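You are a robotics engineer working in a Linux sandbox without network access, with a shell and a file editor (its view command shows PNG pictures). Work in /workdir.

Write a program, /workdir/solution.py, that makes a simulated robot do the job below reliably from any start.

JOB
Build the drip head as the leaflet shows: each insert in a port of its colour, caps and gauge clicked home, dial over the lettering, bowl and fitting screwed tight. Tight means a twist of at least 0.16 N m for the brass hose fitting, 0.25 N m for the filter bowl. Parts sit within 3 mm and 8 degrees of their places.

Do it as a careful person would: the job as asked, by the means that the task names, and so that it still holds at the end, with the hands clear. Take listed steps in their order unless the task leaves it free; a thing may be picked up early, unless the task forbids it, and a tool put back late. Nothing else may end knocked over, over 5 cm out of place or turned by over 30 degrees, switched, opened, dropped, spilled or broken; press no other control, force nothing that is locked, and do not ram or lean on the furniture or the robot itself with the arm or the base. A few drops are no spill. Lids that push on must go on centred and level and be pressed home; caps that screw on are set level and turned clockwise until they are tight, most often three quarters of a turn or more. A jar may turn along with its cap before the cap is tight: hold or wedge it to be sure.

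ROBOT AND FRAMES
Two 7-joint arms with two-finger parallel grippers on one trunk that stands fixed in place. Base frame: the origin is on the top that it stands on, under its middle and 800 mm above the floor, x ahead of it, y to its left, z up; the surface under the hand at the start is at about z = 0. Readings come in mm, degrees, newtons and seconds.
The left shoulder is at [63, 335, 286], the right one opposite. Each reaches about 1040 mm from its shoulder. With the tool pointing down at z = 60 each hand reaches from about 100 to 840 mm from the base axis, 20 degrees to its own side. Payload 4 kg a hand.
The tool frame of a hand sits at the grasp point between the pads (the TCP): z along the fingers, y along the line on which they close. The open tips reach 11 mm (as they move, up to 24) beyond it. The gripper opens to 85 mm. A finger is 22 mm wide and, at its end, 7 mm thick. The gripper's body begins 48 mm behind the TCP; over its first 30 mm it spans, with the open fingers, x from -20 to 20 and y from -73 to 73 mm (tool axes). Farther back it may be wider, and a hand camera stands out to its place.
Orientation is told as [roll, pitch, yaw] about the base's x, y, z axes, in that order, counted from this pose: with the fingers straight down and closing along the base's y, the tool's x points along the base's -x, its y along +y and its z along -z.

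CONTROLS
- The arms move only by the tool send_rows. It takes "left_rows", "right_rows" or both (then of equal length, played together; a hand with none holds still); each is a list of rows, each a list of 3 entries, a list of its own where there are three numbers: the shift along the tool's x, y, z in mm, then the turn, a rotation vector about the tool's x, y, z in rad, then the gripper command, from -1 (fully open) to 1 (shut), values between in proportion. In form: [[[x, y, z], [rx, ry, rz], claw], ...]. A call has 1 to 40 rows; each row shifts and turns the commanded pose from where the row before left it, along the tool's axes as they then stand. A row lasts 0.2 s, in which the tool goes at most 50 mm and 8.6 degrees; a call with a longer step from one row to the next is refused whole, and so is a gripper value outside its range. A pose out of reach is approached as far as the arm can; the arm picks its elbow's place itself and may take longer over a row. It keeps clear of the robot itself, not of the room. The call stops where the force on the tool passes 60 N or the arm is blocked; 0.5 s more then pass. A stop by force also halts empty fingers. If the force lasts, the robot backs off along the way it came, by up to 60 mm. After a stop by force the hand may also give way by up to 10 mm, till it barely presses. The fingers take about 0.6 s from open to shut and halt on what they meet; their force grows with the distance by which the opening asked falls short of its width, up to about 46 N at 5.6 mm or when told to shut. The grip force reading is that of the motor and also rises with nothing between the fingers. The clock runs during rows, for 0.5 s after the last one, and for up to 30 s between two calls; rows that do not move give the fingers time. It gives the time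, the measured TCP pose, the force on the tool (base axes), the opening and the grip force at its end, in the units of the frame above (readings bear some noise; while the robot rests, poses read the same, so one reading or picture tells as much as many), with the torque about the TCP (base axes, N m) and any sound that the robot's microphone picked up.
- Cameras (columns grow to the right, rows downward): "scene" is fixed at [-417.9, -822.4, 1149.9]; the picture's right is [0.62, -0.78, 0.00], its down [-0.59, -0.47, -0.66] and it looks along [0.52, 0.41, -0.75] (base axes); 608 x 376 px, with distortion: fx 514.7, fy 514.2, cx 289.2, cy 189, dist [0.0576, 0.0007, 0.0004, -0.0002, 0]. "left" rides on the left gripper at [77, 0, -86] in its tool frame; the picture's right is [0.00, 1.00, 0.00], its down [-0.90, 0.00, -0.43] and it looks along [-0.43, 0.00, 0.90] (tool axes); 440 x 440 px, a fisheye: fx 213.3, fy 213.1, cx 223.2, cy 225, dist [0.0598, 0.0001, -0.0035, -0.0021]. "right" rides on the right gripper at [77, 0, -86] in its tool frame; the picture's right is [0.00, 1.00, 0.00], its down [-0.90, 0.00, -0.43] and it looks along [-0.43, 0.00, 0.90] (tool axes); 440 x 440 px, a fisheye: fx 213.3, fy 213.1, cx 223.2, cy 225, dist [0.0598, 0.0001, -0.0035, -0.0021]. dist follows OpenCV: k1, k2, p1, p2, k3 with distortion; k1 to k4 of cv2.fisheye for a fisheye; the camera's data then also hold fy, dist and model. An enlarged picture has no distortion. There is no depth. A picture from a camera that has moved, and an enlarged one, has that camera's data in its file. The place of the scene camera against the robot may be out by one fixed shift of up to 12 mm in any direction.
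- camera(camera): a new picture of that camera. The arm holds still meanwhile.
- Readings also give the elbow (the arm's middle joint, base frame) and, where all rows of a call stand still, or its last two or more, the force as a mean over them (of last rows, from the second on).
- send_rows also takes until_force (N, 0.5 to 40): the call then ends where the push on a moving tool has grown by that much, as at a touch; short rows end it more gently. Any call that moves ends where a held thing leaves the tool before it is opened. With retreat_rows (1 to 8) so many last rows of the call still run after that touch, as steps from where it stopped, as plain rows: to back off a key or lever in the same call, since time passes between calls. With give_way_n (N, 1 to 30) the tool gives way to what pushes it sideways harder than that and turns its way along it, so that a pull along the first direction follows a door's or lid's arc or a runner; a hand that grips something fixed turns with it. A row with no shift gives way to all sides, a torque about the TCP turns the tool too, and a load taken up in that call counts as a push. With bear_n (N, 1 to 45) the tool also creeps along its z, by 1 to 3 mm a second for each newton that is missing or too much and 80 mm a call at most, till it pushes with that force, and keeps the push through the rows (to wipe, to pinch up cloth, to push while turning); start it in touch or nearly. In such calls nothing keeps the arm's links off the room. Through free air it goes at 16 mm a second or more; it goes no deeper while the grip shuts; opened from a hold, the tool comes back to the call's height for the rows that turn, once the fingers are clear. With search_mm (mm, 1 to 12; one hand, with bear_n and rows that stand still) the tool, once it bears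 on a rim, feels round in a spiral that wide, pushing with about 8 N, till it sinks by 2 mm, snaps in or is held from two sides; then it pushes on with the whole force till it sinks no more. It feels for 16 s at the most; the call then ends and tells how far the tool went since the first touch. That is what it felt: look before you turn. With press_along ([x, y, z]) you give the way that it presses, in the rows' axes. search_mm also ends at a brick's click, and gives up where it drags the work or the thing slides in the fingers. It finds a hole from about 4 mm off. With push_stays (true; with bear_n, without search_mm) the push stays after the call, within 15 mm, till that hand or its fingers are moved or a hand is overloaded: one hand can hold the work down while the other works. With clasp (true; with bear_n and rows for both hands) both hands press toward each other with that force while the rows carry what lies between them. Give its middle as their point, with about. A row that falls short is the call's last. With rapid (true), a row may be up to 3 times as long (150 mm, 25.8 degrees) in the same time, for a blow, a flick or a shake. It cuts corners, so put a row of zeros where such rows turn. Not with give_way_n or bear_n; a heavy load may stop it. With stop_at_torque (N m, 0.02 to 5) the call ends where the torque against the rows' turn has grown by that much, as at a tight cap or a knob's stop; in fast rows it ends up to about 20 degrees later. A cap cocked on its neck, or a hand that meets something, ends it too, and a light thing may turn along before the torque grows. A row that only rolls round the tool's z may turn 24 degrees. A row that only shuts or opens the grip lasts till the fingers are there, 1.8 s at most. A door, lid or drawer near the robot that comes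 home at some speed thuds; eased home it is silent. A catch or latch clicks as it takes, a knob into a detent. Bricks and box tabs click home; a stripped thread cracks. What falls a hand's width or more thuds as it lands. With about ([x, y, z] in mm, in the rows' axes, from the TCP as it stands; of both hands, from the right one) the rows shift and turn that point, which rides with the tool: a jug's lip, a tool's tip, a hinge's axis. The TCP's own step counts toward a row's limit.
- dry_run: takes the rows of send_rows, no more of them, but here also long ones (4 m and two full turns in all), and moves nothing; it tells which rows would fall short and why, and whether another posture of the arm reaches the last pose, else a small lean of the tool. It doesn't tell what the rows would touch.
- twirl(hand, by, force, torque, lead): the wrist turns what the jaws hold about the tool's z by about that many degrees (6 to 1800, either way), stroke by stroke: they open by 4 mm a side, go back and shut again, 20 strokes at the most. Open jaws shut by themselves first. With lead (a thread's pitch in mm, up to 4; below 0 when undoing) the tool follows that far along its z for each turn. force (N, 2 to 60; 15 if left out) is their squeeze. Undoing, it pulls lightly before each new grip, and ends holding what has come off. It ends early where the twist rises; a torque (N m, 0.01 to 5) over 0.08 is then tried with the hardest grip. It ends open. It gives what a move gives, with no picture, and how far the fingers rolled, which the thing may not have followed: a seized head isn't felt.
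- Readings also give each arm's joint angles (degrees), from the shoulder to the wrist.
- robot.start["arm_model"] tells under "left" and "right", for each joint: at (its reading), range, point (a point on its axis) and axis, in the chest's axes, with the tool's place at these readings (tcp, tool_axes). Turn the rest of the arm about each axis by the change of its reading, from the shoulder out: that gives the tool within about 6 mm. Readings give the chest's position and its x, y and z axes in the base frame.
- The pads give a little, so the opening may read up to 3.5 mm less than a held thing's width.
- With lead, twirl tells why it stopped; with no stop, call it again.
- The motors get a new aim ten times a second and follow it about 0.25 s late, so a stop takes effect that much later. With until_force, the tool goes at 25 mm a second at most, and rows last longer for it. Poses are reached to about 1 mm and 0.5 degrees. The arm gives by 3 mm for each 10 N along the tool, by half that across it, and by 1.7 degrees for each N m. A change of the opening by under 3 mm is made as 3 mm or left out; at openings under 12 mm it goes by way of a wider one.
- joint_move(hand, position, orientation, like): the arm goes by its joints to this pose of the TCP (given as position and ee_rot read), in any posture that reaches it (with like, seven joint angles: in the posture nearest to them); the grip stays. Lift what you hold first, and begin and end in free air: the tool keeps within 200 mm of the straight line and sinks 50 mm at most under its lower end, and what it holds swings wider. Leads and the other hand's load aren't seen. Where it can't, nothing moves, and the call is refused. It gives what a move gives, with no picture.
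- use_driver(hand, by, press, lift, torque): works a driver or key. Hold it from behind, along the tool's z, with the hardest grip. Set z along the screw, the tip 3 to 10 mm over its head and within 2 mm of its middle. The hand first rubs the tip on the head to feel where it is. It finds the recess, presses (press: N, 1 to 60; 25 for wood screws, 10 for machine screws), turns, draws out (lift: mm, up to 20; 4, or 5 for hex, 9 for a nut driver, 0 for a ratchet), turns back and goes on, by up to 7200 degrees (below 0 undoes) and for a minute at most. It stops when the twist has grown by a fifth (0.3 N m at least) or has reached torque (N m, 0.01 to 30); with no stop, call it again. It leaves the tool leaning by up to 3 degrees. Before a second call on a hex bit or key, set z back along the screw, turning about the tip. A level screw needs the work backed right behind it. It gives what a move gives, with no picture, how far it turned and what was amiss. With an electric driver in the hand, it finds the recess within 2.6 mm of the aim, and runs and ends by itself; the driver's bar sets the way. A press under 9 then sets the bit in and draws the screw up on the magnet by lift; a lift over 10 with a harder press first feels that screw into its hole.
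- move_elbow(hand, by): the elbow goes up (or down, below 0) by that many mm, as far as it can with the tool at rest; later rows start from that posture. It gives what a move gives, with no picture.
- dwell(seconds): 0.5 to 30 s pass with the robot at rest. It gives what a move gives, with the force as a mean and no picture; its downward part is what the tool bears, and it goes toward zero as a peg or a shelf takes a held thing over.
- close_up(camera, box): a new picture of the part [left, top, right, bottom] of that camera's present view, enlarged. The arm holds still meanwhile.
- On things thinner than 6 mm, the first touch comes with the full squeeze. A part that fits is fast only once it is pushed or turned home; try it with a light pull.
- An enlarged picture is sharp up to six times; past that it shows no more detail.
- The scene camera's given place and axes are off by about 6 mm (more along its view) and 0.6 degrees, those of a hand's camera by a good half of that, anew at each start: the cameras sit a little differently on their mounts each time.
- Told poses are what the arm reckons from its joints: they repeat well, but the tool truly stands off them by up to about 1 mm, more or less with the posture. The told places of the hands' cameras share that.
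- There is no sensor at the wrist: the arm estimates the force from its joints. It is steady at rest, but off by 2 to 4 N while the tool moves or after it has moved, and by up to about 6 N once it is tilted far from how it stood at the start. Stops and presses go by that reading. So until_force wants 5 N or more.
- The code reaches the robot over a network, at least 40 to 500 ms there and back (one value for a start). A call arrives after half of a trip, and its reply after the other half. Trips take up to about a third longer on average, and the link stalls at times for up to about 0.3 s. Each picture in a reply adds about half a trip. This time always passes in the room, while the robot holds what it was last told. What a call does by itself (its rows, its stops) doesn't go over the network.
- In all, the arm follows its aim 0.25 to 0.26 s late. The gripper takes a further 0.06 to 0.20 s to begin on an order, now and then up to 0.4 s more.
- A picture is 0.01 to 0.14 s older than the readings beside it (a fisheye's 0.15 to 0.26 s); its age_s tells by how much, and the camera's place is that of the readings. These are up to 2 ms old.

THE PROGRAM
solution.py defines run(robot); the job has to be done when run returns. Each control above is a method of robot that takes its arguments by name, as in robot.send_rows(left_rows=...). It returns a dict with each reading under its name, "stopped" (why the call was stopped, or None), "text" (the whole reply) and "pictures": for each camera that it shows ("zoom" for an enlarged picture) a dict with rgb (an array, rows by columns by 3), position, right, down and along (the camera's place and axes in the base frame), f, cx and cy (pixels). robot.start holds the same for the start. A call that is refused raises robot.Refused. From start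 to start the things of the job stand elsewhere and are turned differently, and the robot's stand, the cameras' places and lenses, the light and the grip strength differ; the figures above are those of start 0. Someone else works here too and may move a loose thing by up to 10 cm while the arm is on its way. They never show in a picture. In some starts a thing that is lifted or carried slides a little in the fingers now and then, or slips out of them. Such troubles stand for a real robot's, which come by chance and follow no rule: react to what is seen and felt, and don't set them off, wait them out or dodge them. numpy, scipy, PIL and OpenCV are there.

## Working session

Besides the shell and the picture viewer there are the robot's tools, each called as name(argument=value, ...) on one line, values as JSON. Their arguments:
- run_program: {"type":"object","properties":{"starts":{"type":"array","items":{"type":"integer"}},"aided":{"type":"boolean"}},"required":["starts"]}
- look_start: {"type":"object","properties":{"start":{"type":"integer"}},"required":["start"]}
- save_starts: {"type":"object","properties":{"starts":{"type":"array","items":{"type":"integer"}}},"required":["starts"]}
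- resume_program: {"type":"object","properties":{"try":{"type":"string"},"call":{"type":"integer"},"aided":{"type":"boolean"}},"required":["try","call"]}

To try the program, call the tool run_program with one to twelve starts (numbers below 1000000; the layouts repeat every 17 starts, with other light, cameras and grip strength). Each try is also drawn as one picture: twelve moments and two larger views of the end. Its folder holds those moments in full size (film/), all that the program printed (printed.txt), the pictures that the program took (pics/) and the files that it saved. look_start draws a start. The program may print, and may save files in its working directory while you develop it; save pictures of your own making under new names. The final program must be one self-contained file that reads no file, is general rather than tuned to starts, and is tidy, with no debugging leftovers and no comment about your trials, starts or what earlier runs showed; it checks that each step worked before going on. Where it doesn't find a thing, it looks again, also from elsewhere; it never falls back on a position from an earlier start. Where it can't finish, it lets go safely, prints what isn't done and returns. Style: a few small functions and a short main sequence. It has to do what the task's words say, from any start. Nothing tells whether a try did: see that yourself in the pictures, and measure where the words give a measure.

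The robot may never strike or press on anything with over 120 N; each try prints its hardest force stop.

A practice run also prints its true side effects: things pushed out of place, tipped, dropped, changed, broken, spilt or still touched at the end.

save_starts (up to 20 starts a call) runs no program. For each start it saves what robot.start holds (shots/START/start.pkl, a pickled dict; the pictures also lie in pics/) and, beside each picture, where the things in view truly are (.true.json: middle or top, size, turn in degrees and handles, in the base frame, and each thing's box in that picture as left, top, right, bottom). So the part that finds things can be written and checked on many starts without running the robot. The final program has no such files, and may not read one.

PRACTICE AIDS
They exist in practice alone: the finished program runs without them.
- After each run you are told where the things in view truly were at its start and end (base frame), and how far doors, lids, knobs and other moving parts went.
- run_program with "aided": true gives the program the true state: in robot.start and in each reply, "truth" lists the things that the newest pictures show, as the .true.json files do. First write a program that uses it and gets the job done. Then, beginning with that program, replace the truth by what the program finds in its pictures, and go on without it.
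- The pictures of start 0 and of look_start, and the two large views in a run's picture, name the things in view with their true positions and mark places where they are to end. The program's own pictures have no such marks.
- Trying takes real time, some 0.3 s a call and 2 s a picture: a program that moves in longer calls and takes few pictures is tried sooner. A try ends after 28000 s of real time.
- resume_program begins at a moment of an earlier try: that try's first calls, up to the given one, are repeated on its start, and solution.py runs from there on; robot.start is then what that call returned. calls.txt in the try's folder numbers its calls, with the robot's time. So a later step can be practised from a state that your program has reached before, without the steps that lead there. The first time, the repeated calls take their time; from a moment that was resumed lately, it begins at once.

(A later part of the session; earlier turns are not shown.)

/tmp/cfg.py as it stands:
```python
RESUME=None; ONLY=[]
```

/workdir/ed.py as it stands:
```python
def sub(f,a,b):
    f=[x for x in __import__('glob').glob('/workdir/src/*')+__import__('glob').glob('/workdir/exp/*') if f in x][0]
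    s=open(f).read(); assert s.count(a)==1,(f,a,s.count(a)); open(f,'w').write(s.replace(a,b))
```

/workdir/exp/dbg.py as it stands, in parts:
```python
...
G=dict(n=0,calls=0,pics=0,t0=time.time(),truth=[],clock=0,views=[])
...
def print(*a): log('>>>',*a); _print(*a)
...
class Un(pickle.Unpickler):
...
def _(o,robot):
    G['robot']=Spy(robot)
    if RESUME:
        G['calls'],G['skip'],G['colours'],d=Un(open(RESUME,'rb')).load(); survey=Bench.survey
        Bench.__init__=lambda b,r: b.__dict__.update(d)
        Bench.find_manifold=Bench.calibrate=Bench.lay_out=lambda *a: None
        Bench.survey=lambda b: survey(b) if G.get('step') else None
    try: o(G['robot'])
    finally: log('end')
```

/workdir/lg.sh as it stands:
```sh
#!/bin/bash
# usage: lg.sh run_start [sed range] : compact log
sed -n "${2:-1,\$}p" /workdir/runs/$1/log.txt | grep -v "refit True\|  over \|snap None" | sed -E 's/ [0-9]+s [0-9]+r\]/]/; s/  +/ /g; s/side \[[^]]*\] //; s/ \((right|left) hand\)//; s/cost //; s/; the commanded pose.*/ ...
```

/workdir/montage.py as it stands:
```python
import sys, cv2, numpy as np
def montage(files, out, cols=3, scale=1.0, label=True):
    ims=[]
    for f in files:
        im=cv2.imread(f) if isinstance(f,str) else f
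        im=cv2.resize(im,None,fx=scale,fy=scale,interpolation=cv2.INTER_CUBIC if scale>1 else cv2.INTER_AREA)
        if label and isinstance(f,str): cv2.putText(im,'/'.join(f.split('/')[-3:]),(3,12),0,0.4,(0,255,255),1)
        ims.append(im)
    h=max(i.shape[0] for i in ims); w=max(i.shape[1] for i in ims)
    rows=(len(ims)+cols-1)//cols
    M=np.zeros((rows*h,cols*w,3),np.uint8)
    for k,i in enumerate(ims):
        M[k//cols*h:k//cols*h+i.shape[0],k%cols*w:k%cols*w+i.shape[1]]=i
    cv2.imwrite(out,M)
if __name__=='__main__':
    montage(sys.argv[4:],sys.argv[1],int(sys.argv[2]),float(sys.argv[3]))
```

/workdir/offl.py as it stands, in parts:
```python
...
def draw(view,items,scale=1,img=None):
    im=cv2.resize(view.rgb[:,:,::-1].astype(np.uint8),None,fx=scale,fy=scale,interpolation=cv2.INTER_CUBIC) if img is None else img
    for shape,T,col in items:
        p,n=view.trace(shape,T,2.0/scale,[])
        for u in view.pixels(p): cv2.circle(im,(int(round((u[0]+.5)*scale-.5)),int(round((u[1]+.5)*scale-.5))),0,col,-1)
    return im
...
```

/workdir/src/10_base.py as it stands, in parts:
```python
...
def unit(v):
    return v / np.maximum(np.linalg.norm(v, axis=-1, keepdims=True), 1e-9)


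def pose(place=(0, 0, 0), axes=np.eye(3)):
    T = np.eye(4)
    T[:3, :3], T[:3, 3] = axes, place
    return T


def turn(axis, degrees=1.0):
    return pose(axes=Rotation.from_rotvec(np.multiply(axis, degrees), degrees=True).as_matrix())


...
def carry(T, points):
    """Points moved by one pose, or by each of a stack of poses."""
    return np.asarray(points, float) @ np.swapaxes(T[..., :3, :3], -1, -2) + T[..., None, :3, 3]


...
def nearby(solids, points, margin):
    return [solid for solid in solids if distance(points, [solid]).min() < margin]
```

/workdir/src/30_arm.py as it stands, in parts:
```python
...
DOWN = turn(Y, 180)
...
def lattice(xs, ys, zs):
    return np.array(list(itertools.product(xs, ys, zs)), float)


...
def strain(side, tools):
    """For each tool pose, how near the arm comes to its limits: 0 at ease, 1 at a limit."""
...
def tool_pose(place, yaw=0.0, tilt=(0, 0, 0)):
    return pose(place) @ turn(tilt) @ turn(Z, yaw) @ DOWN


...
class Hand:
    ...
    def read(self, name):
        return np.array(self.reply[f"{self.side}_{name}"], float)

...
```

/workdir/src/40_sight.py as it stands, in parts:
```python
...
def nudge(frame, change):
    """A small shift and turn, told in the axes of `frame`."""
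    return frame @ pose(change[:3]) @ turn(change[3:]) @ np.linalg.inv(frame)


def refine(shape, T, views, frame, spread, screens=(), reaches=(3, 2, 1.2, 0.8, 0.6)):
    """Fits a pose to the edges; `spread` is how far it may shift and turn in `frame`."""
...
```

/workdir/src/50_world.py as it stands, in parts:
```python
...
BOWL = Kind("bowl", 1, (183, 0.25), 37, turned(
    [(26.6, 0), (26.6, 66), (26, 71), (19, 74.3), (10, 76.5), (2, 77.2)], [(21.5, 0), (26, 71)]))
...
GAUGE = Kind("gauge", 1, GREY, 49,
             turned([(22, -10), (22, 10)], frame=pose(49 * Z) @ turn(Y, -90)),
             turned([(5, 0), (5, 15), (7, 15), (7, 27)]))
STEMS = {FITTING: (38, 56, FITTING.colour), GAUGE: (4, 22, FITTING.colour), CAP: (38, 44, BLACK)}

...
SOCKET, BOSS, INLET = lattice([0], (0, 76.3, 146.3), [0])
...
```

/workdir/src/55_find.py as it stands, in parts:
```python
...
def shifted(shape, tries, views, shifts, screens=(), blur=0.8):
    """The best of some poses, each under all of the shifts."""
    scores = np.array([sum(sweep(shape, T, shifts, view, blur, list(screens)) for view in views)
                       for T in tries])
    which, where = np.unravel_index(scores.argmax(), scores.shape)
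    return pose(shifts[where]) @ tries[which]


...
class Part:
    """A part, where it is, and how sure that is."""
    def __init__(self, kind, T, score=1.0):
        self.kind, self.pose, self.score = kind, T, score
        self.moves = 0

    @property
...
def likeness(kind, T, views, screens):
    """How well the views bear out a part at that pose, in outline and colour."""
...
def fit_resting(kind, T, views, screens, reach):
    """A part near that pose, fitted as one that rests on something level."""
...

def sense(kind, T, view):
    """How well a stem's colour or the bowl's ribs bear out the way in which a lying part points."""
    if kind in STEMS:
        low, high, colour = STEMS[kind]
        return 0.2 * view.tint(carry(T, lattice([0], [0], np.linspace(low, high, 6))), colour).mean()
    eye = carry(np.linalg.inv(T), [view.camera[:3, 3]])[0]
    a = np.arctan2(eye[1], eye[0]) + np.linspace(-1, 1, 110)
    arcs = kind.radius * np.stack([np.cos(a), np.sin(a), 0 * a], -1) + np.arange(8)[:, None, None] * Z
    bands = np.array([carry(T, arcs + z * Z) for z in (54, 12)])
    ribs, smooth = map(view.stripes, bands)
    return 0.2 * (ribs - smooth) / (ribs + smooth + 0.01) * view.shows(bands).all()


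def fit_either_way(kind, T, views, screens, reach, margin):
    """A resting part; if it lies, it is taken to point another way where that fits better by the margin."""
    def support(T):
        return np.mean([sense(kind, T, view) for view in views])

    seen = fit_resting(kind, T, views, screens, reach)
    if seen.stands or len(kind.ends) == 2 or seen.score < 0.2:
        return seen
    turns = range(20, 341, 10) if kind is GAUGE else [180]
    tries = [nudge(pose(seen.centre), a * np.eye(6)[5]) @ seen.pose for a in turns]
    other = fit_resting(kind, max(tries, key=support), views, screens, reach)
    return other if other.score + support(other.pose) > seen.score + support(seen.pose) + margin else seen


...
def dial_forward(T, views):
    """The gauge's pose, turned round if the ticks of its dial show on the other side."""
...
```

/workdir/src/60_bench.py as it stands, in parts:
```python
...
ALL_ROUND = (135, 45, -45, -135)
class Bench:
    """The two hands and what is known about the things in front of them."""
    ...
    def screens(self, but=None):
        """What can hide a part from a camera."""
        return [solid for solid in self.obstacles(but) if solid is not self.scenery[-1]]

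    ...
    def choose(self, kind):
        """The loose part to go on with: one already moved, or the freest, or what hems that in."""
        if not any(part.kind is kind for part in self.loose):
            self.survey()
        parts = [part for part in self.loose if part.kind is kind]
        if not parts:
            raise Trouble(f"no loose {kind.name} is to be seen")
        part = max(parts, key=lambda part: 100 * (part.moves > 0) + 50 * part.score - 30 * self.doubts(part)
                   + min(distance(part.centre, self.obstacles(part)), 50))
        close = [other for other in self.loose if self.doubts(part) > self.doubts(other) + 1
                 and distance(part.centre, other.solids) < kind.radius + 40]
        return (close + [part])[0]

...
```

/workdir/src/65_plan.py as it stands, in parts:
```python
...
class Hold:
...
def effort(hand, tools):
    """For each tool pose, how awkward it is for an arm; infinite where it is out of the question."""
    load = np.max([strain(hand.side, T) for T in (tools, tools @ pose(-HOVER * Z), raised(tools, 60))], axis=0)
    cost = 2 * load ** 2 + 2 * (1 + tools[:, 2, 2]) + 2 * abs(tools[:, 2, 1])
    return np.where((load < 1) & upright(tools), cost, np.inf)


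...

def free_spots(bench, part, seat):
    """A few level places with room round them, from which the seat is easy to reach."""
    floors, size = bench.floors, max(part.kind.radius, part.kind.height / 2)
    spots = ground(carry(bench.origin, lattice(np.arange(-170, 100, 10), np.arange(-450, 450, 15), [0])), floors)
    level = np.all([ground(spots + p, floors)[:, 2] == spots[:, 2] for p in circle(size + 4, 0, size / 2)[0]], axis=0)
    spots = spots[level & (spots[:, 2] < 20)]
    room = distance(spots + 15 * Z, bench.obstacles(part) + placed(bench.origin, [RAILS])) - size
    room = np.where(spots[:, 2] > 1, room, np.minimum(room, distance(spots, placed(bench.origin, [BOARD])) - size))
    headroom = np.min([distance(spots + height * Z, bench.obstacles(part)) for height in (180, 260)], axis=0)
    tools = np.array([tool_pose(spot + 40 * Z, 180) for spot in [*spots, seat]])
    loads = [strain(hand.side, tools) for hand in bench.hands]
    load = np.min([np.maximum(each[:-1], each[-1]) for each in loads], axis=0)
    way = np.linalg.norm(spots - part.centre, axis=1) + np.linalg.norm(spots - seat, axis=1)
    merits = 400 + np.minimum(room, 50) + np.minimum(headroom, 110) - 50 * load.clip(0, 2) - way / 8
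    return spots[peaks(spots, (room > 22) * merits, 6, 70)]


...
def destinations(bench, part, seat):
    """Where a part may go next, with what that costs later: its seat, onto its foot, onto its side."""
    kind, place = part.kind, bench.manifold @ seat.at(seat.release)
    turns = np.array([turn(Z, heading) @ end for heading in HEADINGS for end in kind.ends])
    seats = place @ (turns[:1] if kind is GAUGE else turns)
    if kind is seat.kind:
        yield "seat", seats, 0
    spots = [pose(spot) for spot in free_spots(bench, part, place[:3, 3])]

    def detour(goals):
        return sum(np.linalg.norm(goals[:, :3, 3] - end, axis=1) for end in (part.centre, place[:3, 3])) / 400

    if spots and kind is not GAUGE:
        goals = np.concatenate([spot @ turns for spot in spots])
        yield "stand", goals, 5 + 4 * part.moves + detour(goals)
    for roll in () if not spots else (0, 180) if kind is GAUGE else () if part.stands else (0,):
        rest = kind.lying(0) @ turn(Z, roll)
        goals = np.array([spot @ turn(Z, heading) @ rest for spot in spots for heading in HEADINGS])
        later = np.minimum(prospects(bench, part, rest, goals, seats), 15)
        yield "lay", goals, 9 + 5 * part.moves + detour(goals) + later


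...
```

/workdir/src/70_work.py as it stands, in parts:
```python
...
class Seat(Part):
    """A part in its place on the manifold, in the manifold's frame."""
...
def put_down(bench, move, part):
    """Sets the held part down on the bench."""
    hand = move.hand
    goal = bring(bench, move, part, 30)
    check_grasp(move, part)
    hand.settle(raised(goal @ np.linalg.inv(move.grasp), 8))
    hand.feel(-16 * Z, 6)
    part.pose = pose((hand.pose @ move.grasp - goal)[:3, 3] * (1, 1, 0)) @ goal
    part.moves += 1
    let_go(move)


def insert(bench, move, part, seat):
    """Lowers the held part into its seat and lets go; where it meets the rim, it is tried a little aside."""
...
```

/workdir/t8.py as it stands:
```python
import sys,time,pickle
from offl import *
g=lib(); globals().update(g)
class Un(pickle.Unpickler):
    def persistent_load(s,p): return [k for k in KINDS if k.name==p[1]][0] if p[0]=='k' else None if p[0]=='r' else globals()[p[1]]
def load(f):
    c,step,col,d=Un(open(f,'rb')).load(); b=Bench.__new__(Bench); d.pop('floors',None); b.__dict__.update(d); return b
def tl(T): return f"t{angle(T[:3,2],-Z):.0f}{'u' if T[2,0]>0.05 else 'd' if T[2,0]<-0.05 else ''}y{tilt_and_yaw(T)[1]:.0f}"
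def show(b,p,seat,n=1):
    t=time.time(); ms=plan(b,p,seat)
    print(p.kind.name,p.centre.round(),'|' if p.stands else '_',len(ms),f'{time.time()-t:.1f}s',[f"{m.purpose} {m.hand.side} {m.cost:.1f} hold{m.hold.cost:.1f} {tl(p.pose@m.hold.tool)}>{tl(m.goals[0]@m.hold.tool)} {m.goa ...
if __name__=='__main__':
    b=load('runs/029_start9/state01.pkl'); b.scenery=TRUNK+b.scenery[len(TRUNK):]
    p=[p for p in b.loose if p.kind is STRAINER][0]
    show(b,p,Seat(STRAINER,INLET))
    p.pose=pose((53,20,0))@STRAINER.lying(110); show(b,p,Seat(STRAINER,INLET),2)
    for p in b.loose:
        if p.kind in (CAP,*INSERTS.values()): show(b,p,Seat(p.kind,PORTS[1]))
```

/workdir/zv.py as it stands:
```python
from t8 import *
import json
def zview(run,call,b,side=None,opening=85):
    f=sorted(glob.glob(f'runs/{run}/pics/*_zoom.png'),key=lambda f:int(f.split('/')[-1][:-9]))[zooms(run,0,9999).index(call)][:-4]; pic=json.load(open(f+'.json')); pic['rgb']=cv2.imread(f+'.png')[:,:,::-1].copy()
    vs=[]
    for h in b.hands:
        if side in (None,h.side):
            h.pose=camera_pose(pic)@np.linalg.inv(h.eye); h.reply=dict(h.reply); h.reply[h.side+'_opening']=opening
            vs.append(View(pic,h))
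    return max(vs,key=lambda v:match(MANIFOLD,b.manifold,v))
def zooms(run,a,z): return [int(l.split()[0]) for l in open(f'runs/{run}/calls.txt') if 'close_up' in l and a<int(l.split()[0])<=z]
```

```bash
cd /workdir && n=$(grep -n "DONE 17" runs/037_start12/log.txt | cut -d: -f1); ./lg.sh 037_start12 "$n,$((n+22))" 250; grep "found gauge" runs/037_start12/log.txt | cut -c1-100 | head; echo; n=$(grep -n "DONE 17" runs/037_start5/log.txt | cut -d: -f1); ./lg.sh 037_start5 "$n,\$" 150; grep "found gauge" runs/037_start5/log.txt | cut -c1-100
```

```text
[780] DONE 17 cap
[780] noway 0 0 right hand would fall short: row 8, 9, 10, 11, 12, 13, 14 (row 8: joint 6, 7 at its end (1 is at the shoulder); short by 5.0 mm and 20.0 degrees; another posture of the arm reaches the last pose)
[780] >>> Trying again: neither hand gets at the gauge.
[794] seated False 4 [2.] #106
[808] found gauge [317.6 -52.4 23. ] _ 0.57 
[808] noway 0 0 right hand would fall short: row 8, 9, 10, 11, 12, 13, 14 (row 8: joint 6, 7 at its end (1 is at the shoulder); short by 5.0 mm and 20.0 degrees; another posture of the arm reaches the last pose)
[808] >>> Trying again: neither hand gets at the gauge.
[825] seated False 4 [3.] #112
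[839] found gauge [317.7 -52.2 23. ] _ 0.48 
[839] noway 0 0 right hand would fall short: row 8, 9, 10, 11, 12, 13, 14 (row 8: joint 6, 7 at its end (1 is at the shoulder); short by 5.0 mm and 20.0 degrees; another posture of the arm reaches the last pose)
[839] >>> Trying again: neither hand gets at the gauge.
[856] seated False 4 [3.] #118
[874] found gauge [317.8 -52.4 23. ] _ 0.48 
[874] noway 0 0 right hand would fall short: row 8, 9, 10, 11, 12, 13, 14 (row 8: joint 6, 7 at its end (1 is at the shoulder); short by 5.0 mm and 20.0 degrees; another posture of the arm reaches the last pose)
[874] >>> Trying again: neither hand gets at the gauge.
[889] seated False 4 [4.] #124
[907] found gauge [317.9 -52.4 23. ] _ 0.48 
[907] noway 0 0 right hand would fall short: row 8, 9, 10, 11, 12, 13, 14 (row 8: joint 6, 7 at its end (1 is at the shoulder); short by 5.0 mm and 20.0 degrees; another posture of the arm reaches the last pose)
[907] >>> Trying again: neither hand gets at the gauge.
[102 162s 321r]   found gauge [319.6 -52.6  23. ] _ 0.67 
[808 1635s 2588r]   found gauge [317.6 -52.4  23. ] _ 0.57 
[839 1714s 2662r]   found gauge [317.7 -52.2  23. ] _ 0.48 
[874 1811s 2753r]   found gauge [317.8 -52.4  23. ] _ 0.48 
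[907 1898s 2833r]   found gauge [317.9 -52.4  23. ] _ 0.48 
[940 1984s 2912r]   found gauge [318.1 -52.3  23. ] _ 0.48 
[973 2070s 2993r]   found gauge [318.2 -52.2  23. ] _ 0.48 
[1006 2157s 3075r]   found gauge [318.3 -52.5  23. ] _ 0.47 
[1039 2243s 3155r]   found gauge [317.6 -52.4  23. ] _ 0.48 
[1072 2329s 3235r]   found gauge [318.  -52.3  23. ] _ 0.48 

[783] DONE 17 cap
[787] gauge [269.9 114.9 10. ] lay right 15.6 (#0, dry 0) t1y-79 > t0y-75 w44 r7
[794] inspect ? n3 0.37 moved 9.3 #104 #105
[794] >>> Trying again: the gauge is not where it was seen.
[806] seated False 4 [5.] #107
[883] found gauge [222.3 -631.5 10. ] _ 0.36 
[883] noway 0 0 left hand would fall short: row 10, 11, 12, 13, 14 (row 10: joint 7 at its end (1 is at the shoulder); short by 3.0 mm and 3.0 degrees
[883] >>> Trying again: neither hand gets at the gauge.
[899] seated False 4 [7.] #113
[911] unwind right None
[978] found gauge [266.8 110.4 10. ] _ 0.38 
[980] gauge [266.8 110.4 10. ] lay left 15.4 (#0, dry 0) t1y85 > t0y90 w44 r7
[987] inspect ? n3 0.38 moved 6.1 #118 #119
[987] >>> Trying again: the gauge is not where it was seen.
[1001] seated False 4 [7.] #121
[1078] found gauge [266.4 111. 9.9] _ 0.34 
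[1080] gauge [266.4 111. 9.9] lay left 17.2 (#0, dry 0) t10uy-96 > t10uy-90 w44 r7
[1081] inspect True n1 0.53 moved 3.0 #126
[1085] feel False went 45.5/45 F [1.6 0.4 1.7]
[1090] held 0.47 slid [-0.7 -0.2 -4.7] rot [0.1 -8.2 0. ] op 44.0 #127
[1092] feel True went 2.7/16 F [-0.6 1. 2. ]
[1097] unwind left None
[1099] gauge [227.9 -20.4 23. ] seat right 5.9 (#0, dry 0) t60uy135 > t30dy-180 w44 r7
[1100] inspect False n1 0.63 moved 8.1 #128
[1102] gauge [228.3 -22.6 23. ] lay right 20.0 (#0, dry 0) t3y-50 > t0y-45 w44 r7
[1103] inspect True n2 0.65 moved 0.7 #129
[1107] feel False went 46.1/45 F [-0.9 -0.1 -1.1]
[1112] held 0.50 slid [0.3 -0.2 -0.1] rot [0.1 0.1 0.2] op 44.0 #130
[1114] feel True went 6.4/16 F [-1.3 0.8 -1.1]
[1118] gauge [228.5 -19.6 23. ] seat right 5.7 (#0, dry 0) t60uy135 > t30dy-180 w44 r7
[1119] inspect True n1 0.63 moved 2.6 #131
[1121] feel False went 46.2/45 F [-0.9 1.6 2.1]
[1126] held 0.75 slid [-1.7 0.5 1.7] rot [-0.4 1.5 -0.1] op 44.0 #132
[1128] feel True went 6.0/24 F [-0.5 -0.3 -1.9]
[1130] held 0.76 slid [-0.1 0.1 0.1] rot [-0. 0.8 -0.1] op 44.0 #134
[1132] feel True went 4.9/24 F [-0.7 -0.6 -0.6]
[1134] held 0.71 slid [-0.2 0. 0.3] rot [0. 0.6 -0. ] op 44.0 #136
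[1138] feel True went 20.3/24 F [-1.2 0.2 -1. ]
[1141] seated True 1 [53.] #138
[1162] press rightt0y61 120.9:0 120.8:14 120.6:24 119.5:36 [-4.6 -0.4 36.2] 
[1162] DONE 18 gauge
[1164] end
[102 200s 337r]   found gauge [269.9 114.9  10. ] _ 0.56 
[883 1989s 3186r]   found gauge [ 222.3 -631.5   10. ] _ 0.36 
[978 2176s 3376r]   found gauge [266.8 110.4  10. ] _ 0.38 
[1078 2373s 3575r]   found gauge [266.4 111.    9.9] _ 0.34 
```

```bash
cd /workdir && n=$(grep -n "DONE 4" runs/037_start7/log.txt | cut -d: -f1); ./lg.sh 037_start7 "$n,$((n+45))" 150 | grep -v feel; grep "found bowl" runs/037_start7/log.txt | cut -c1-100; python3 - <<'EOF'
import sys; sys.path.insert(0,'/workdir')
from montage import montage
montage(['/workdir/runs/037_start12/d107.jpg','/workdir/runs/037_start12/d108.jpg','/workdir/runs/037_start12/d109.jpg','/workdir/runs/037_start5/d104.jpg','/workdir/runs/037_start5/d105.jpg','/workdir/runs/037_start5/d126.jpg'],'/workdir/v/a.png',3,1.0,False)
EOF
```

```text
[323] DONE 4 screen
[326] bowl [298.8 445.2 26.6] stand right 8.0 (#0, dry 0) t50uy-115 > t40dy105 w53.2 r7
[327] inspect True n1 0.72 moved 1.8 #23
[337] held 0.28 slid [-0.1 -0.4 0.6] rot [0.2 0.1 -0. ] op 51.8 #24
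[346] short: clock: 700.6 left_position: [259.0, 675.2, 371.1] left_ee_rot: [0.1, 0.2, -90.1] left_force: [2.2, 0.3, 0.4] left_moment: [0.06, 0.34, -0
[348] unwind right None
[350] bowl [238.4 461. 37. ] stand left 10.8 (#0, dry 0) t10dy-150 > t10dy-150 w53.2 r7
[351] inspect True n1 0.84 moved 0.2 #25
[359] held 0.63 slid [-0.1 0.5 -0.1] rot [-0.1 0.1 -0. ] op 54.0 #26
[367] bowl [238.1 461.3 37. ] stand left 14.8 (#0, dry 0) t10dy-150 > t10dy-150 w53.2 r7
[368] inspect True n1 0.85 moved 0.6 #27
[376] held 0.65 slid [0.5 0.1 -0.7] rot [0.5 0.7 -0.1] op 54.0 #28
[384] bowl [238.6 459.3 37. ] stand left 18.8 (#0, dry 0) t10dy-150 > t10dy-150 w53.2 r7
[385] inspect True n1 0.84 moved 0.4 #29
[393] held 0.65 slid [-0.8 0.4 -0.5] rot [-0.2 0.4 0. ] op 54.0 #30
[401] bowl [238.1 460.3 37. ] stand left 22.8 (#0, dry 0) t10dy-150 > t10dy-150 w53.2 r7
[402] inspect True n1 0.84 moved 0.8 #31
[411] held 0.69 slid [0.2 0.1 -0.3] rot [0.3 0.2 -0.1] op 54.0 #32
[419] bowl [238.2 461.4 37. ] stand left 26.8 (#0, dry 0) t10dy-150 > t10dy-150 w53.2 r7
[420] inspect True n1 0.85 moved 0.8 #33
[429] held 0.71 slid [0.3 0.8 0.3] rot [-0.3 0.2 0. ] op 54.0 #34
[437] bowl [238. 460.3 37. ] stand left 30.8 (#0, dry 0) t10dy-150 > t10dy-150 w53.2 r7
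[438] inspect True n1 0.85 moved 0.5 #35
[447] held 0.63 slid [-0. 0.5 -0. ] rot [-0.2 0.3 0. ] op 54.0 #36
[455] bowl [238.3 460.7 37. ] stand left 34.8 (#0, dry 0) t10dy-150 > t10dy-150 w53.2 r7
[456] inspect True n1 0.85 moved 0.4 #37
[465] held 0.63 slid [-0. 0.4 -0.5] rot [0.3 0.2 -0.1] op 54.0 #38
[472] bowl [238. 461. 37.] stand left 38.8 (#0, dry 0) t10dy-150 > t10dy-150 w53.2 r7
[473] inspect True n1 0.85 moved 0.5 #39
[104 183s 333r]   found bowl [298.8 445.2  26.6] _ 0.74 
```

View /workdir/v/a.png

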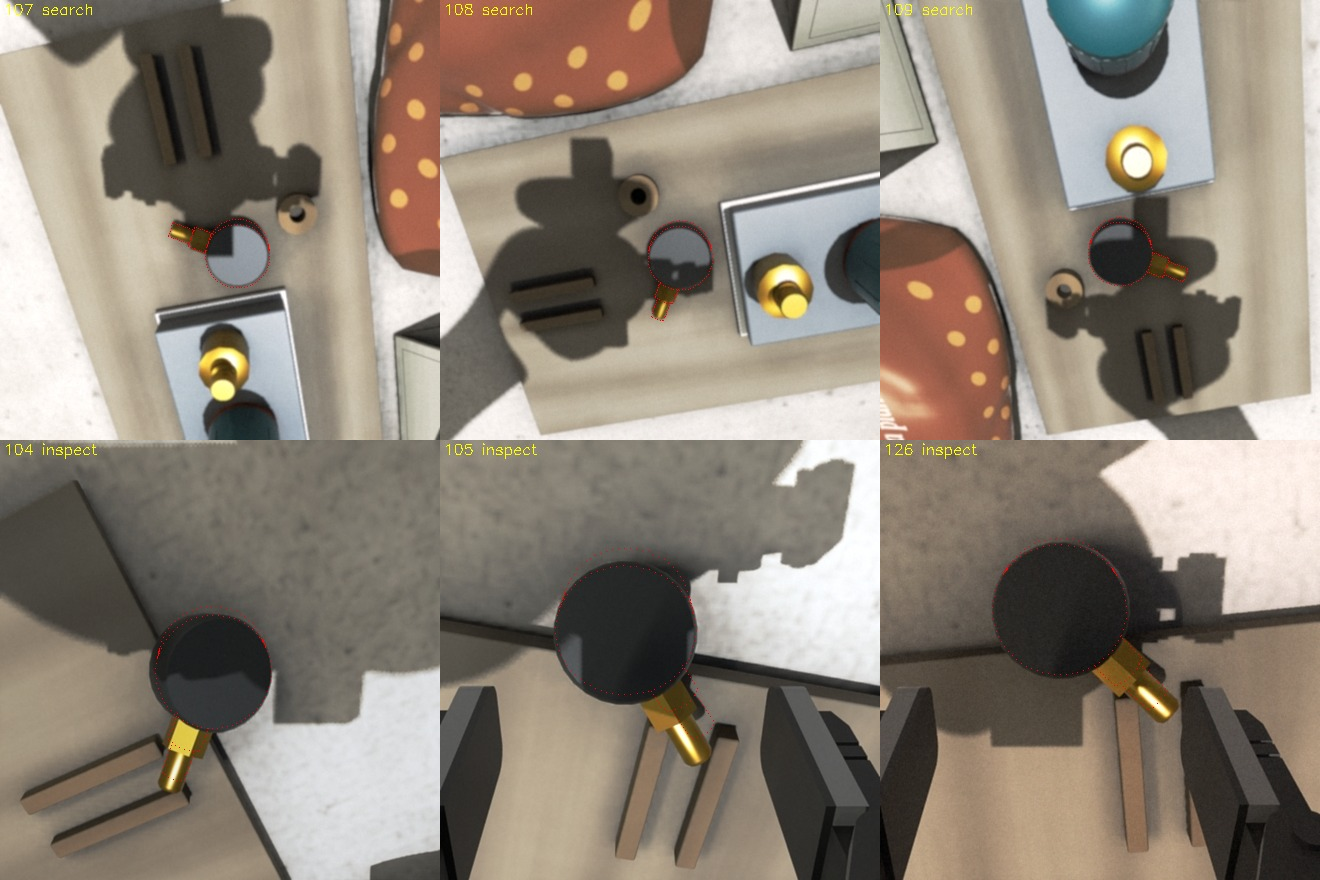

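```bash
cd /workdir && for s in 6 8 12; do echo "== $s"; ./lg.sh 037_start$s "1,\$" 140 | grep -v "feel\|unwind" | grep -B3 -A3 ">>>" | grep -v gauge | head -32; done; echo == 11;  ./lg.sh 037_start11 "1,\$" 140 | grep -v "feel\|unwind" | grep -B4 -A4 "cannot bring"
```

```text
== 6
[257] DONE 2 strainer
[259] fitting [142.9 2.5 16.7] stand left 9.4 (#0, dry 0) t40dy-140 > t50uy60 w33.4 r7
[266] inspect ? n3 0.01 moved 24.7 err [55.5 34.2 -0.6] tilt 90 #11 #12
[266] >>> Trying again: the fitting is not where it was seen.
[282] seated False 4 [7. 9. 11.] err [189. -173.2 67. ] tilt 90 #14
[295] found fitting [105.5 -51.9 16.7] _ 0.71 err [0.8 0.4 -0.3] tilt 90
[297] fitting [105.5 -51.9 16.7] stand right 11.1 (#0, dry 0) t52uy78 > t40dy-60 w33.4 r7
--
[397] bowl [154.3 63.3 26.9] stand right 13.0 (#0, dry 2) t31dy-120 > t60uy-45 w53.2 r7
[398] inspect True n2 0.82 moved 1.1 #35
[403] ! None stopped in row 6: the held thing left the tool
[403] >>> Trying again: the right arm was stopped: stopped in row 6: the held thing left the tool
[422] seated False 4 [4. 5. 5.] #37
[442] found bowl [234.3 84.4 26.7] _ 0.82 
[447] bowl [234.3 84.4 26.7] stand right 9.3 (#0, dry 0) t30dy-67 > t60uy-45 w53.2 r7
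--
[751] cap [273.9 -698.5 26.9] stand right 9.8 (#0, dry 0) t31dy-60 > t60uy-165 w28 r7
[752] inspect True n4 0.67 moved 0.2 err [-0.1 1.2 0.1] tilt 88 #97
[760] ! None stopped in row 13: the held thing left the tool
[760] >>> Trying again: the right arm was stopped: stopped in row 13: the held thing left the tool
[777] seated False 4 [6.] err [49.2 -0.5 0.5] tilt 0 #99
[790] found cap [390. -670.3 27. ] _ 0.61 err [-0. -0.4 0.1] tilt 90
[792] cap [390. -670.3 27. ] lay right 10.7 (#0, dry 0) t10uy-136 > t10uy-105 w28 r7
== 8
[476] outlet [363.6 -606.7 110.3] [-30. 0.]
[476] outlet [364.3 -606.1 170. ] [-30. 0.]
[476] inspect ? n1 0.15 moved 24.5 err [-2.3 7.1 13.1] tilt 90 #52
[476] >>> Trying again: the cap is not where it was seen.
[476] outlet [363.6 -606.7 110.3] [-30. 0.]
[488] seated False 4 [8.] err [-20.1 113.5 46.5] tilt 90 #54
[510] found cap [378.4 -621.2 13.9] _ 0.54 err [0.4 0.1 -0.1] tilt 90
== 12
[638] held 0.62 slid [-0.4 0.4 0.6] rot [-0.2 -1.5 -0.2] op 27.6 err [0. -0.8 -0.1] tilt 91 #78
[645] cap [339.1 -514.4 27. ] seat right 4.0 (#0, dry 0) t50uy-150 > t40dy-119 w28 r7
[652] inspect ? n3 0.07 moved 13.7 err [98.1 -14.8 0. ] tilt 90 #79 #80
[652] >>> Trying again: the cap is not where it was seen.
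[666] seated False 4 [7.] err [-0.8 49.9 0.5] tilt 0 #82
[678] found cap [241.1 -505.7 26.9] _ 0.64 err [-0.8 -1.7 -0.1] tilt 90
[682] cap [241.1 -505.7 26.9] seat left 6.1 (#0, dry 0) t52uy82 > t40dy-119 w28 r7
--
[710] press rightt0y90 83.9:1 83.5:16 82.4:25 [-3. -2.3 25.2] err [0.2 -0.2 -0.5] tilt 0
[710] DONE 16 cap
[710] noway 0 0 right hand would fall short: row 8, 9, 10, 11, 12, 13, 14 (row 8: joint 6, 7 at its end (1 is at the shoulder); short by 5.0
[710] >>> Trying again: neither hand gets at the cap.
[724] seated False 4 [8.] err [0. 50. 0.5] tilt 0 #93
[736] found cap [291. -634.9 14. ] _ 0.46 err [-0.2 -0.9 -0. ] tilt 90
[739] cap [291. -634.9 14. ] lay right 17.9 (#0, dry 0) t30dy-125 > t30dy-165 w47.0 r7
--
[780] press rightt0y-104 83.8:2 83.6:16 82.0:27 [-4.8 -2.8 27.3] err [0.3 -0.2 -0.5] tilt 0
[780] DONE 17 cap
[780] noway 0 0 right hand would fall short: row 8, 9, 10, 11, 12, 13, 14 (row 8: joint 6, 7 at its end (1 is at the shoulder); short by 5.0
[794] seated False 4 [2.] #106
[808] noway 0 0 right hand would fall short: row 8, 9, 10, 11, 12, 13, 14 (row 8: joint 6, 7 at its end (1 is at the shoulder); short by 5.0
[825] seated False 4 [3.] #112
[839] noway 0 0 right hand would fall short: row 8, 9, 10, 11, 12, 13, 14 (row 8: joint 6, 7 at its end (1 is at the shoulder); short by 5.0
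[856] seated False 4 [3.] #118
[874] noway 0 0 right hand would fall short: row 8, 9, 10, 11, 12, 13, 14 (row 8: joint 6, 7 at its end (1 is at the shoulder); short by 5.0
[889] seated False 4 [4.] #124
[907] noway 0 0 right hand would fall short: row 8, 9, 10, 11, 12, 13, 14 (row 8: joint 6, 7 at its end (1 is at the shoulder); short by 5.0
[922] seated False 4 [5.] #130
[940] noway 0 0 right hand would fall short: row 8, 9, 10, 11, 12, 13, 14 (row 8: joint 6, 7 at its end (1 is at the shoulder); short by 5.0
[955] seated False 4 [5.] #136
[973] noway 0 0 right hand would fall short: row 8, 9, 10, 11, 12, 13, 14 (row 8: joint 6, 7 at its end (1 is at the shoulder); short by 5.0
[988] seated False 4 [5.] #142
== 11
[1002] inspect True n2 0.62 moved 0.2 err [-0.4 0.1 0.1] tilt 90 #89
[1010] held 0.66 slid [-2. 0.3 1.8] rot [-0.1 0. -0.2] op 27.2 err [1.3 -0.9 -0.3] tilt 0 #90
[1016] cap [216.5 -326.5 29.5] seat left 2.1 (#0, dry 0) t10dy-105 > t10dy-134 w28 r7
[1017] inspect True n1 0.70 moved 2.0 err [0.1 -0.2 -0.5] tilt 0 #91
[1343] >>> Trying again: the left arm cannot bring the cap where it has to go.
[1345] short: clock: 1903.0 left_position: [216.4, -322.5, 120.9] left_ee_rot: [0.2, -9.7, -105.1] left_force: [1.3, 2.2, 0.4] left_moment: 
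[1366] seated False 4 [6.] err [-0.5 49.9 0.5] tilt 0 #93
[1378] outlet [199.9 -257.7 280. ] [0. 30.]
[1385] found cap [215.9 -323. 29.5] | 0.58 err [-0.1 3. -0.5] tilt 0
```

```bash
cd /workdir && n=$(grep -n "DONE 1 " runs/037_start11/log.txt | cut -d: -f1); m=$(grep -n "SAVED" runs/037_start11/log.txt | cut -d: -f1); ./lg.sh 037_start11 "$m,$n" 150 | sed -E 's/ press / /; s/ err.*tilt/ tilt/' | awk 'NR<14 || NR>20 && NR<30 || NR>40'; for s in 5 6 7 8 10 12 13; do n=$(grep -n "DONE 1 " runs/037_start$s/log.txt | cut -d: -f1); echo -n "$s: $(head -$n runs/037_start$s/log.txt | grep -c ' press ') strokes; "; done
```

```text
[106] SAVED 0
[111] seal [297.7 295. 23.9] seat right 2.3 (#0, dry 0) t0y0 > t0y120 w26 r19
[112] inspect True n1 0.85 moved 2.0 tilt 0 #1
[114] feel False went 45.7/45 F [-0.3 1.5 1. ]
[125] seated True 1 [] tilt 21 #3
[138] rightt0y120 73.6:2 70.0:2 68.9:4 68.6:5 [-1.9 0.6 5.3] tilt 20
[146] rightt0y30 74.2:-0 69.6:2 67.8:4 [0.8 -1.5 3.5] tilt 21
[157] ! None stopped in row 4: the held thing left the tool
[158] rightt0y120 73.7:-1 70.4:2 68.5:10 67.7:16 67.4:21 67.2:28 [-1.4 -3. 28.2] tilt 23
[165] rightt0y30 74.1:-0 70.3:2 64.4:3 62.6:2 [-0.2 -0.6 2.3] tilt 24
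[174] ! None stopped in row 5: the held thing left the tool
[175] rightt0y120 73.0:-0 70.1:3 69.3:11 68.8:20 68.5:25 68.1:32 [-6. -5.6 31.5] tilt 24
[182] rightt0y30 74.3:0 69.4:1 64.5:0 62.3:1 [-0.7 0.6 1. ] tilt 24
[234] rightt0y120 74.0:-0 70.3:1 69.3:9 68.4:20 68.0:28 67.8:38 [-5.6 -5.1 38.4] tilt 23
[242] rightt0y31 73.6:1 68.9:-0 63.1:-1 [-1.9 0.6 -0.9] tilt 23
[252] ! None stopped in row 5: the held thing left the tool
[253] rightt0y120 73.7:0 70.3:2 69.0:10 68.5:20 68.1:28 67.7:38 67.4:44 [-6.3 -5.4 44. ] tilt 23
[262] rightt0y30 74.2:0 70.0:2 64.1:2 62.0:2 [0.1 -2.1 2.5] tilt 27
[274] ! None stopped in row 6: the held thing left the tool
[275] rightt0y120 74.1:0 70.6:2 69.8:11 69.3:20 68.8:30 68.3:38 67.7:47 [-6.6 -5.2 47.4] tilt 26
[284] rightt0y30 73.8:-0 69.3:1 64.4:-0 61.6:0 [-0.9 0.7 0.3] tilt 26
[284] >>> Trying again: the seal has not gone home.
[374] rightt0y15 73.6:0 68.8:1 63.1:1 62.6:1 [-1.1 -0.6 1.3] tilt 26
[384] ! None stopped in row 5: the held thing left the tool
[385] rightt0y105 73.9:0 69.6:3 68.8:12 68.0:21 67.7:30 67.3:34 66.7:40 [-4.4 -4.6 39.5] tilt 22
[392] rightt0y15 73.9:-1 69.5:1 64.0:1 61.7:0 [-1.1 -0.3 0.1] tilt 22
[401] ! None stopped in row 5: the held thing left the tool
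[402] rightt0y105 73.9:0 69.2:1 68.1:10 67.7:19 67.6:29 67.2:38 [-1.6 -4.4 38.1] tilt 22
[409] rightt0y15 73.9:1 68.6:1 64.0:0 61.3:1 [-0.3 0.8 1.4] tilt 22
[421] ! None stopped in row 5: the held thing left the tool
[422] rightt0y105 74.8:0 69.9:2 68.5:6 67.7:16 67.2:26 66.2:33 65.6:43 [-3.8 -4.9 42.8] tilt 21
[429] rightt0y15 73.8:1 69.2:2 64.7:0 59.4:2 [0. -3.2 2.2] tilt 23
[442] ! None stopped in row 5: the held thing left the tool
[443] rightt0y105 73.3:1 69.0:2 67.8:9 67.3:18 66.5:28 65.9:38 65.5:46 65.4:52 [-3.3 -6.1 52.2] tilt 21
[450] rightt0y15 73.3:2 69.2:0 64.0:1 60.5:2 [0.7 -1.5 2. ] tilt 23
[450] >>> Trying again: the seal has not gone home.
[463] seated True 4 [] tilt 23 #9
[476] rightt0y105 73.1:1 69.1:0 68.3:3 [-1.2 0.5 3.2] tilt 22
[484] rightt0y15 74.0:2 69.1:1 67.9:1 [-0.3 1. 1.4] tilt 22
[490] ! None stopped in row 1: the held thing left the tool
[495] ! None stopped in row 4: the held thing left the tool
[496] rightt0y105 73.1:0 68.8:2 67.6:12 66.3:3 65.8:8 64.8:12 64.2:14 63.5:16 [-0.7 -0.4 16. ] tilt 21
[505] rightt0y15 74.4:-1 70.2:1 65.5:4 62.3:3 [-1.9 -1.5 3.3] tilt 22
[514] ! None stopped in row 4: the held thing left the tool
[515] rightt0y105 73.4:0 69.9:4 68.0:9 66.8:15 66.1:24 65.6:29 [0.4 -2.8 28.8] tilt 20
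[524] rightt0y15 74.3:1 71.8:6 64.4:4 63.2:8 61.7:11 59.4:10 [-0.5 -0.8 10.2] tilt 0
[533] rightt0y105 74.0:-0 68.1:0 64.2:0 59.7:-0 [-1.9 1.3 -0.4] tilt 0
[542] rightt0y15 73.1:1 68.3:-1 62.9:0 59.5:5 57.8:12 54.6:11 [-2.7 -0.4 11.4] tilt 0
[550] rightt0y105 72.2:-0 67.2:1 62.4:0 57.6:-0 54.4:0 [-1. 0. 0.5] tilt 0
[550] DONE 1 seal
5: 10 strokes; 6: 8 strokes; 7: 8 strokes; 8: 8 strokes; 10: 8 strokes; 12: 8 strokes; 13: 8 strokes; 
```

```bash
cd /workdir && cat > /tmp/e2.py <<'EOF'
from ed import sub
sub('55_','''def sense(kind, T, view):''','''def fit_leaning(part, views, screens):
    """A lying part, fitted anew as one that is propped up by an edge or by other things."""
    kind, axis = part.kind, part.pose[:3, 2]
    frame = pose(part.centre, np.column_stack([axis, unit(np.cross(Z, axis)), np.cross(axis, unit(np.cross(Z, axis)))]))
    tilts = lattice((-16, 0, 16) if kind is GAUGE else [0], range(-30, 31, 10), (-14, 0, 14))
    shifts = lattice(np.arange(-7.5, 8, 1.5), np.arange(-7.5, 8, 1.5), np.arange(-8, 17, 2))
    T = shifted(kind.shape, [nudge(frame, (0, 0, 0, *tilt)) @ part.pose for tilt in tilts], views, shifts, screens, 1.0)
    T = refine(kind.shape, T, views, pose(Part(kind, T).centre), (3, 3, 3, 5, 5, 5), screens, (2, 1.2, 0.8, 0.6))
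    return Part(kind, dial_forward(T, views) if kind is GAUGE else T, likeness(kind, T, views, screens))


def sense(kind, T, view):''')
sub('55_','''    if seen.stands or len(kind.ends) == 2 or seen.score < 0.2:
        return seen
    turns = range(20, 341, 10) if kind is GAUGE else [180]
    tries = [nudge(pose(seen.centre), a * np.eye(6)[5]) @ seen.pose for a in turns]
''','''    if not seen.stands and 0.2 < seen.score < 0.6 and np.ptp([view.told for view in views], axis=0).max() > 50:
        leaning = fit_leaning(seen, views, screens)
        seen = leaning if leaning.score > seen.score + 0.08 else seen
    if seen.stands or len(kind.ends) == 2 or seen.score < 0.2:
        return seen
    turns = range(20, 341, 10) if kind is GAUGE else [180]
    tries = [seen.pose @ nudge(pose(kind.middle * Z), a * np.eye(6)[3]) for a in turns]
''')
# stem hold for the gauge
sub('50_','''STEMS = {''','''GAUGE.bars.append((pose(19 * Z), 6, 15))
STEMS = {''')
# later cost of standing, places already tried
sub('55_','''        self.moves = 0
''','''        self.stops = []
''')
sub('60_','100 * (part.moves > 0)','100 * bool(part.stops)')
sub('70_','    part.moves += 1\n','    part.stops.append(part.centre)\n')
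sub('65_','''    def detour(goals):
        return sum(np.linalg.norm(goals[:, :3, 3] - end, axis=1) for end in (part.centre, place[:3, 3])) / 400

    if spots and kind is not GAUGE:
        goals = np.concatenate([spot @ turns for spot in spots])
        yield "stand", goals, 5 + 4 * part.moves + detour(goals)
''','''    def detour(goals):
        way = sum(np.linalg.norm(goals[:, :3, 3] - end, axis=1) for end in (part.centre, place[:3, 3]))
        return way / 400 + sum(4 + 3 * (np.linalg.norm((goals[:, :3, 3] - stop)[:, :2], axis=1) < 60) for stop in part.stops)

    if spots and kind is not GAUGE:
        goals = np.concatenate([spot @ turns for spot in spots])
        later = plumb_effort(bench, np.array(spots)[:, :3, 3] + kind.middle * Z, place[:3, 3] + kind.middle * Z)
        yield "stand", goals, 5 + detour(goals) + later.repeat(len(turns))
''')
sub('65_','9 + 5 * part.moves + detour(goals) + later','9 + len(part.stops) + detour(goals) + later')
sub('65_','''def free_spots(bench, part, seat):''','''def plumb_effort(bench, spots, seat):
    """For each spot, how awkward it is for the better arm to go straight down both there and at the seat."""
    tools = np.array([[tool_pose(spot, yaw) for spot in [*spots, seat]] for yaw in (0, 120, 240)])
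    efforts = [np.min([effort(hand, each) for each in tools], axis=0) for hand in bench.hands]
    return np.min([each[:-1] + each[-1] for each in efforts], axis=0).clip(0, 8)


def free_spots(bench, part, seat):''')
sub('65_','''    tools = np.array([tool_pose(spot + 40 * Z, 180) for spot in [*spots, seat]])
    loads = [strain(hand.side, tools) for hand in bench.hands]
    load = np.min([np.maximum(each[:-1], each[-1]) for each in loads], axis=0)
''','')
sub('65_','''- 50 * load.clip(0, 2) - way / 8
''','''- way / 8
    merits -= 15 * plumb_effort(bench, spots + part.kind.middle * Z, seat + part.kind.middle * Z)
''')
sub('65_','''    tools = np.array([[tool_pose(spot, yaw) for spot in [*spots, seat]] for yaw in (0, 120, 240)])
    efforts = [np.min([effort(hand, each) for each in tools], axis=0) for hand in bench.hands]
''','''    places = np.array([pose(spot) for spot in [*spots, seat]])
    efforts = [np.min([effort(hand, places @ turn(Z, yaw) @ DOWN) for yaw in ALL_ROUND], axis=0) for hand in bench.hands]
''')
sub('dbg.py',"G['calls'],G['skip'],G['colours'],d=Un(open(RESUME,'rb')).load(); survey=Bench.survey","G['calls'],G['skip'],G['colours'],d=Un(open(RESUME,'rb')).load(); survey=Bench.survey; [p.__dict__.setdefault('stops',[]) for p in d['loose']]")
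s=open('t8.py').read().replace("b.__dict__.update(d); return b","b.__dict__.update(d); [p.__dict__.setdefault('stops',[]) for p in d['loose']]; return b"); open('t8.py','w').write(s)
EOF
python3 /tmp/e2.py && cat > /tmp/t1.py <<'EOF'
import sys; sys.path.insert(0,'/workdir')
from zv import *
b=load('runs/037_start12/state17.pkl'); p=b.loose[0]; show(b,p,Seat(GAUGE,SOCKET),2)
b=load('runs/037_start7/state04.pkl'); p=[p for p in b.loose if p.kind is BOWL][0]; show(b,p,Seat(BOWL,BOSS),3)
p.pose=pose((238,461,0)); p.stops=[p.centre]; show(b,p,Seat(BOWL,BOSS),3)
print(free_spots(b,p,carry(b.manifold,[BOSS+60*Z])[0]), plumb_effort(b,free_spots(b,p,carry(b.manifold,[BOSS+60*Z])[0])+37*Z,carry(b.manifold,[BOSS+97*Z])[0]))
b=load('runs/037_start5/state17.pkl'); p=b.loose[0]
zs=zooms('037_start5',783,794); print(zs)
vs=[zview('037_start5',z,b,'right',85 if i else 58) for i,z in enumerate(zs)]
scr=nearby(b.screens(p),p.centre,200)
r=fit_resting(GAUGE,p.pose,vs,scr,16); print(r.score,r.centre)
t=time.time(); q=fit_either_way(GAUGE,p.pose,vs,scr,16,0); print(q.score,q.centre,q.pose[2,:3],time.time()-t)
ims=[]
for v in vs:
    v.rgb=np.round(v.tone**2-4); ims.append(draw(v,[(GAUGE.shape,q.pose,(0,0,255))]))
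cv2.imwrite('v/a.png',np.hstack(ims))
p.pose=q.pose; show(b,p,Seat(GAUGE,SOCKET),2)
EOF
python3 /tmp/t1.py
```

```text
gauge [320. -53.  23.] _ 74 3.2s ['lay right 18.0 hold2.2 t0y-29>t0y135 [260. -55.]', 'lay right 18.1 hold2.3 t0y151>t0y-45 [260. -55.]']
bowl [299. 445.  27.] _ 21 0.7s ['stand right 8.2 hold0.0 t50uy-115>t40dy45 [228. 280.]', 'stand right 8.3 hold0.4 t50uy-115>t40dy45 [228. 280.]', 'stand right 8.5 hold0.5 t40uy-115>t50dy45 [228. 280.]']
bowl [238. 461.  37.] | 27 1.1s ['stand left 10.8 hold0.2 t20dy165>t20dy165 [228. 280.]', 'stand left 10.8 hold0.2 t20dy-90>t20dy-90 [228. 280.]', 'stand left 10.8 hold0.2 t20dy180>t20dy180 [228. 280.]']
[[ 2.98092167e+02  4.75519016e+02  7.10542736e-15]
 [ 2.28300267e+02  2.80444439e+02  1.30000000e+01]
 [ 2.28108211e+02  4.60444337e+02  7.10542736e-15]
 [ 1.58092246e+02  4.75369640e+02  7.10542736e-15]
 [ 1.59036519e+02 -4.09629856e+02  7.10542736e-15]] [0.1651908 0.        8.        8.        8.       ]
[788, 791, 794]
0.3663886026028664 [267.380408   108.7545835   10.19317811]
0.5627203852899613 [268.19102062 107.3625161   14.15262044] [ 0.92787893 -0.06753069 -0.36671554] 1.3359057903289795
gauge [268. 107.  14.] _ 48 2.9s ['lay right 16.5 hold1.0 t12dy-62>t10uy-60 [263. -55.]', 'lay right 16.5 hold1.0 t12dy-62>t10uy-60 [263. -55.]']
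```

View /workdir/v/a.png

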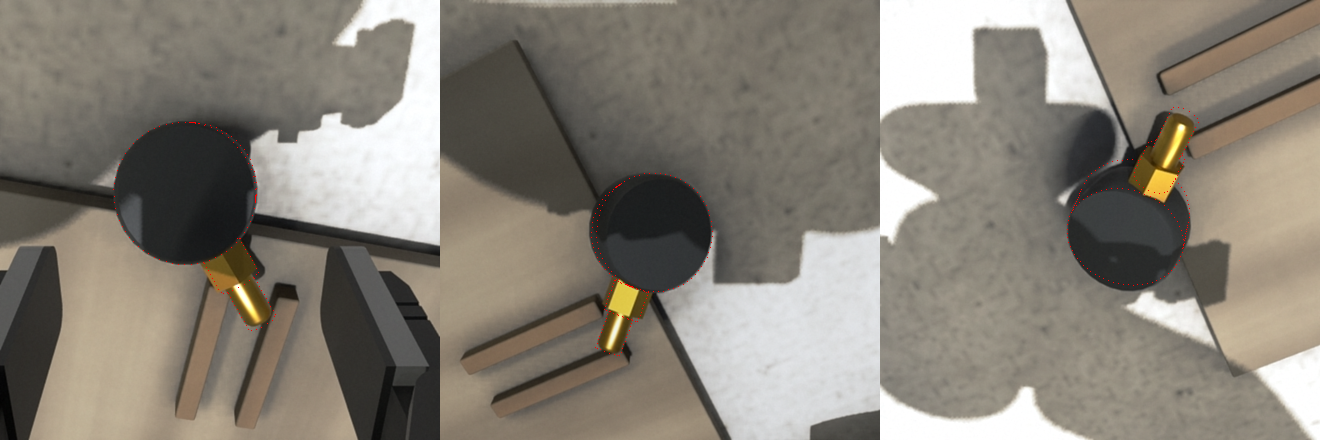

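```bash
cd /workdir && cat > /tmp/t1.py <<'EOF'
import sys; sys.path.insert(0,'/workdir')
from zv import *
b=load('runs/037_start5/state17.pkl'); p=b.loose[0]
zs=zooms('037_start5',783,794)
vs=[zview('037_start5',z,b,'right',85 if i else 58) for i,z in enumerate(zs)]
scr=nearby(b.screens(p),p.centre,200)
q=fit_resting(GAUGE,p.pose,vs,scr,16)
for i in range(3):
    q=fit_leaning(q,vs,scr); print(q.score,q.centre,q.pose[2,:3],[round(likeness(GAUGE,q.pose,[v],scr),2) for v in vs])
T=refine(GAUGE.shape,q.pose,vs,pose(q.centre),(5,5,5,8,8,8),scr,(4,3,3,2,1.2,0.8)); q=Part(GAUGE,T); print(q.centre,q.pose[2,:3],[round(likeness(GAUGE,q.pose,[v],scr),2) for v in vs])
EOF
python3 /tmp/t1.py
```

```text
0.5627203852899613 [268.19102062 107.3625161   14.15262044] [ 0.92787893 -0.06753069 -0.36671554] [np.float64(0.65), np.float64(0.55), np.float64(0.39)]
0.6206879500419863 [266.77280216 107.85110871  15.27244718] [ 0.92179959 -0.15897612 -0.35357051] [np.float64(0.57), np.float64(0.54), np.float64(0.64)]
0.5969905276452341 [266.48946541 107.46947217  16.24668437] [ 0.88664733 -0.34727519 -0.30537921] [np.float64(0.68), np.float64(0.51), np.float64(0.49)]
[267.16577188 107.9205381   15.64439092] [ 0.91501847 -0.22112853 -0.33740683] [np.float64(0.61), np.float64(0.55), np.float64(0.6)]
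```

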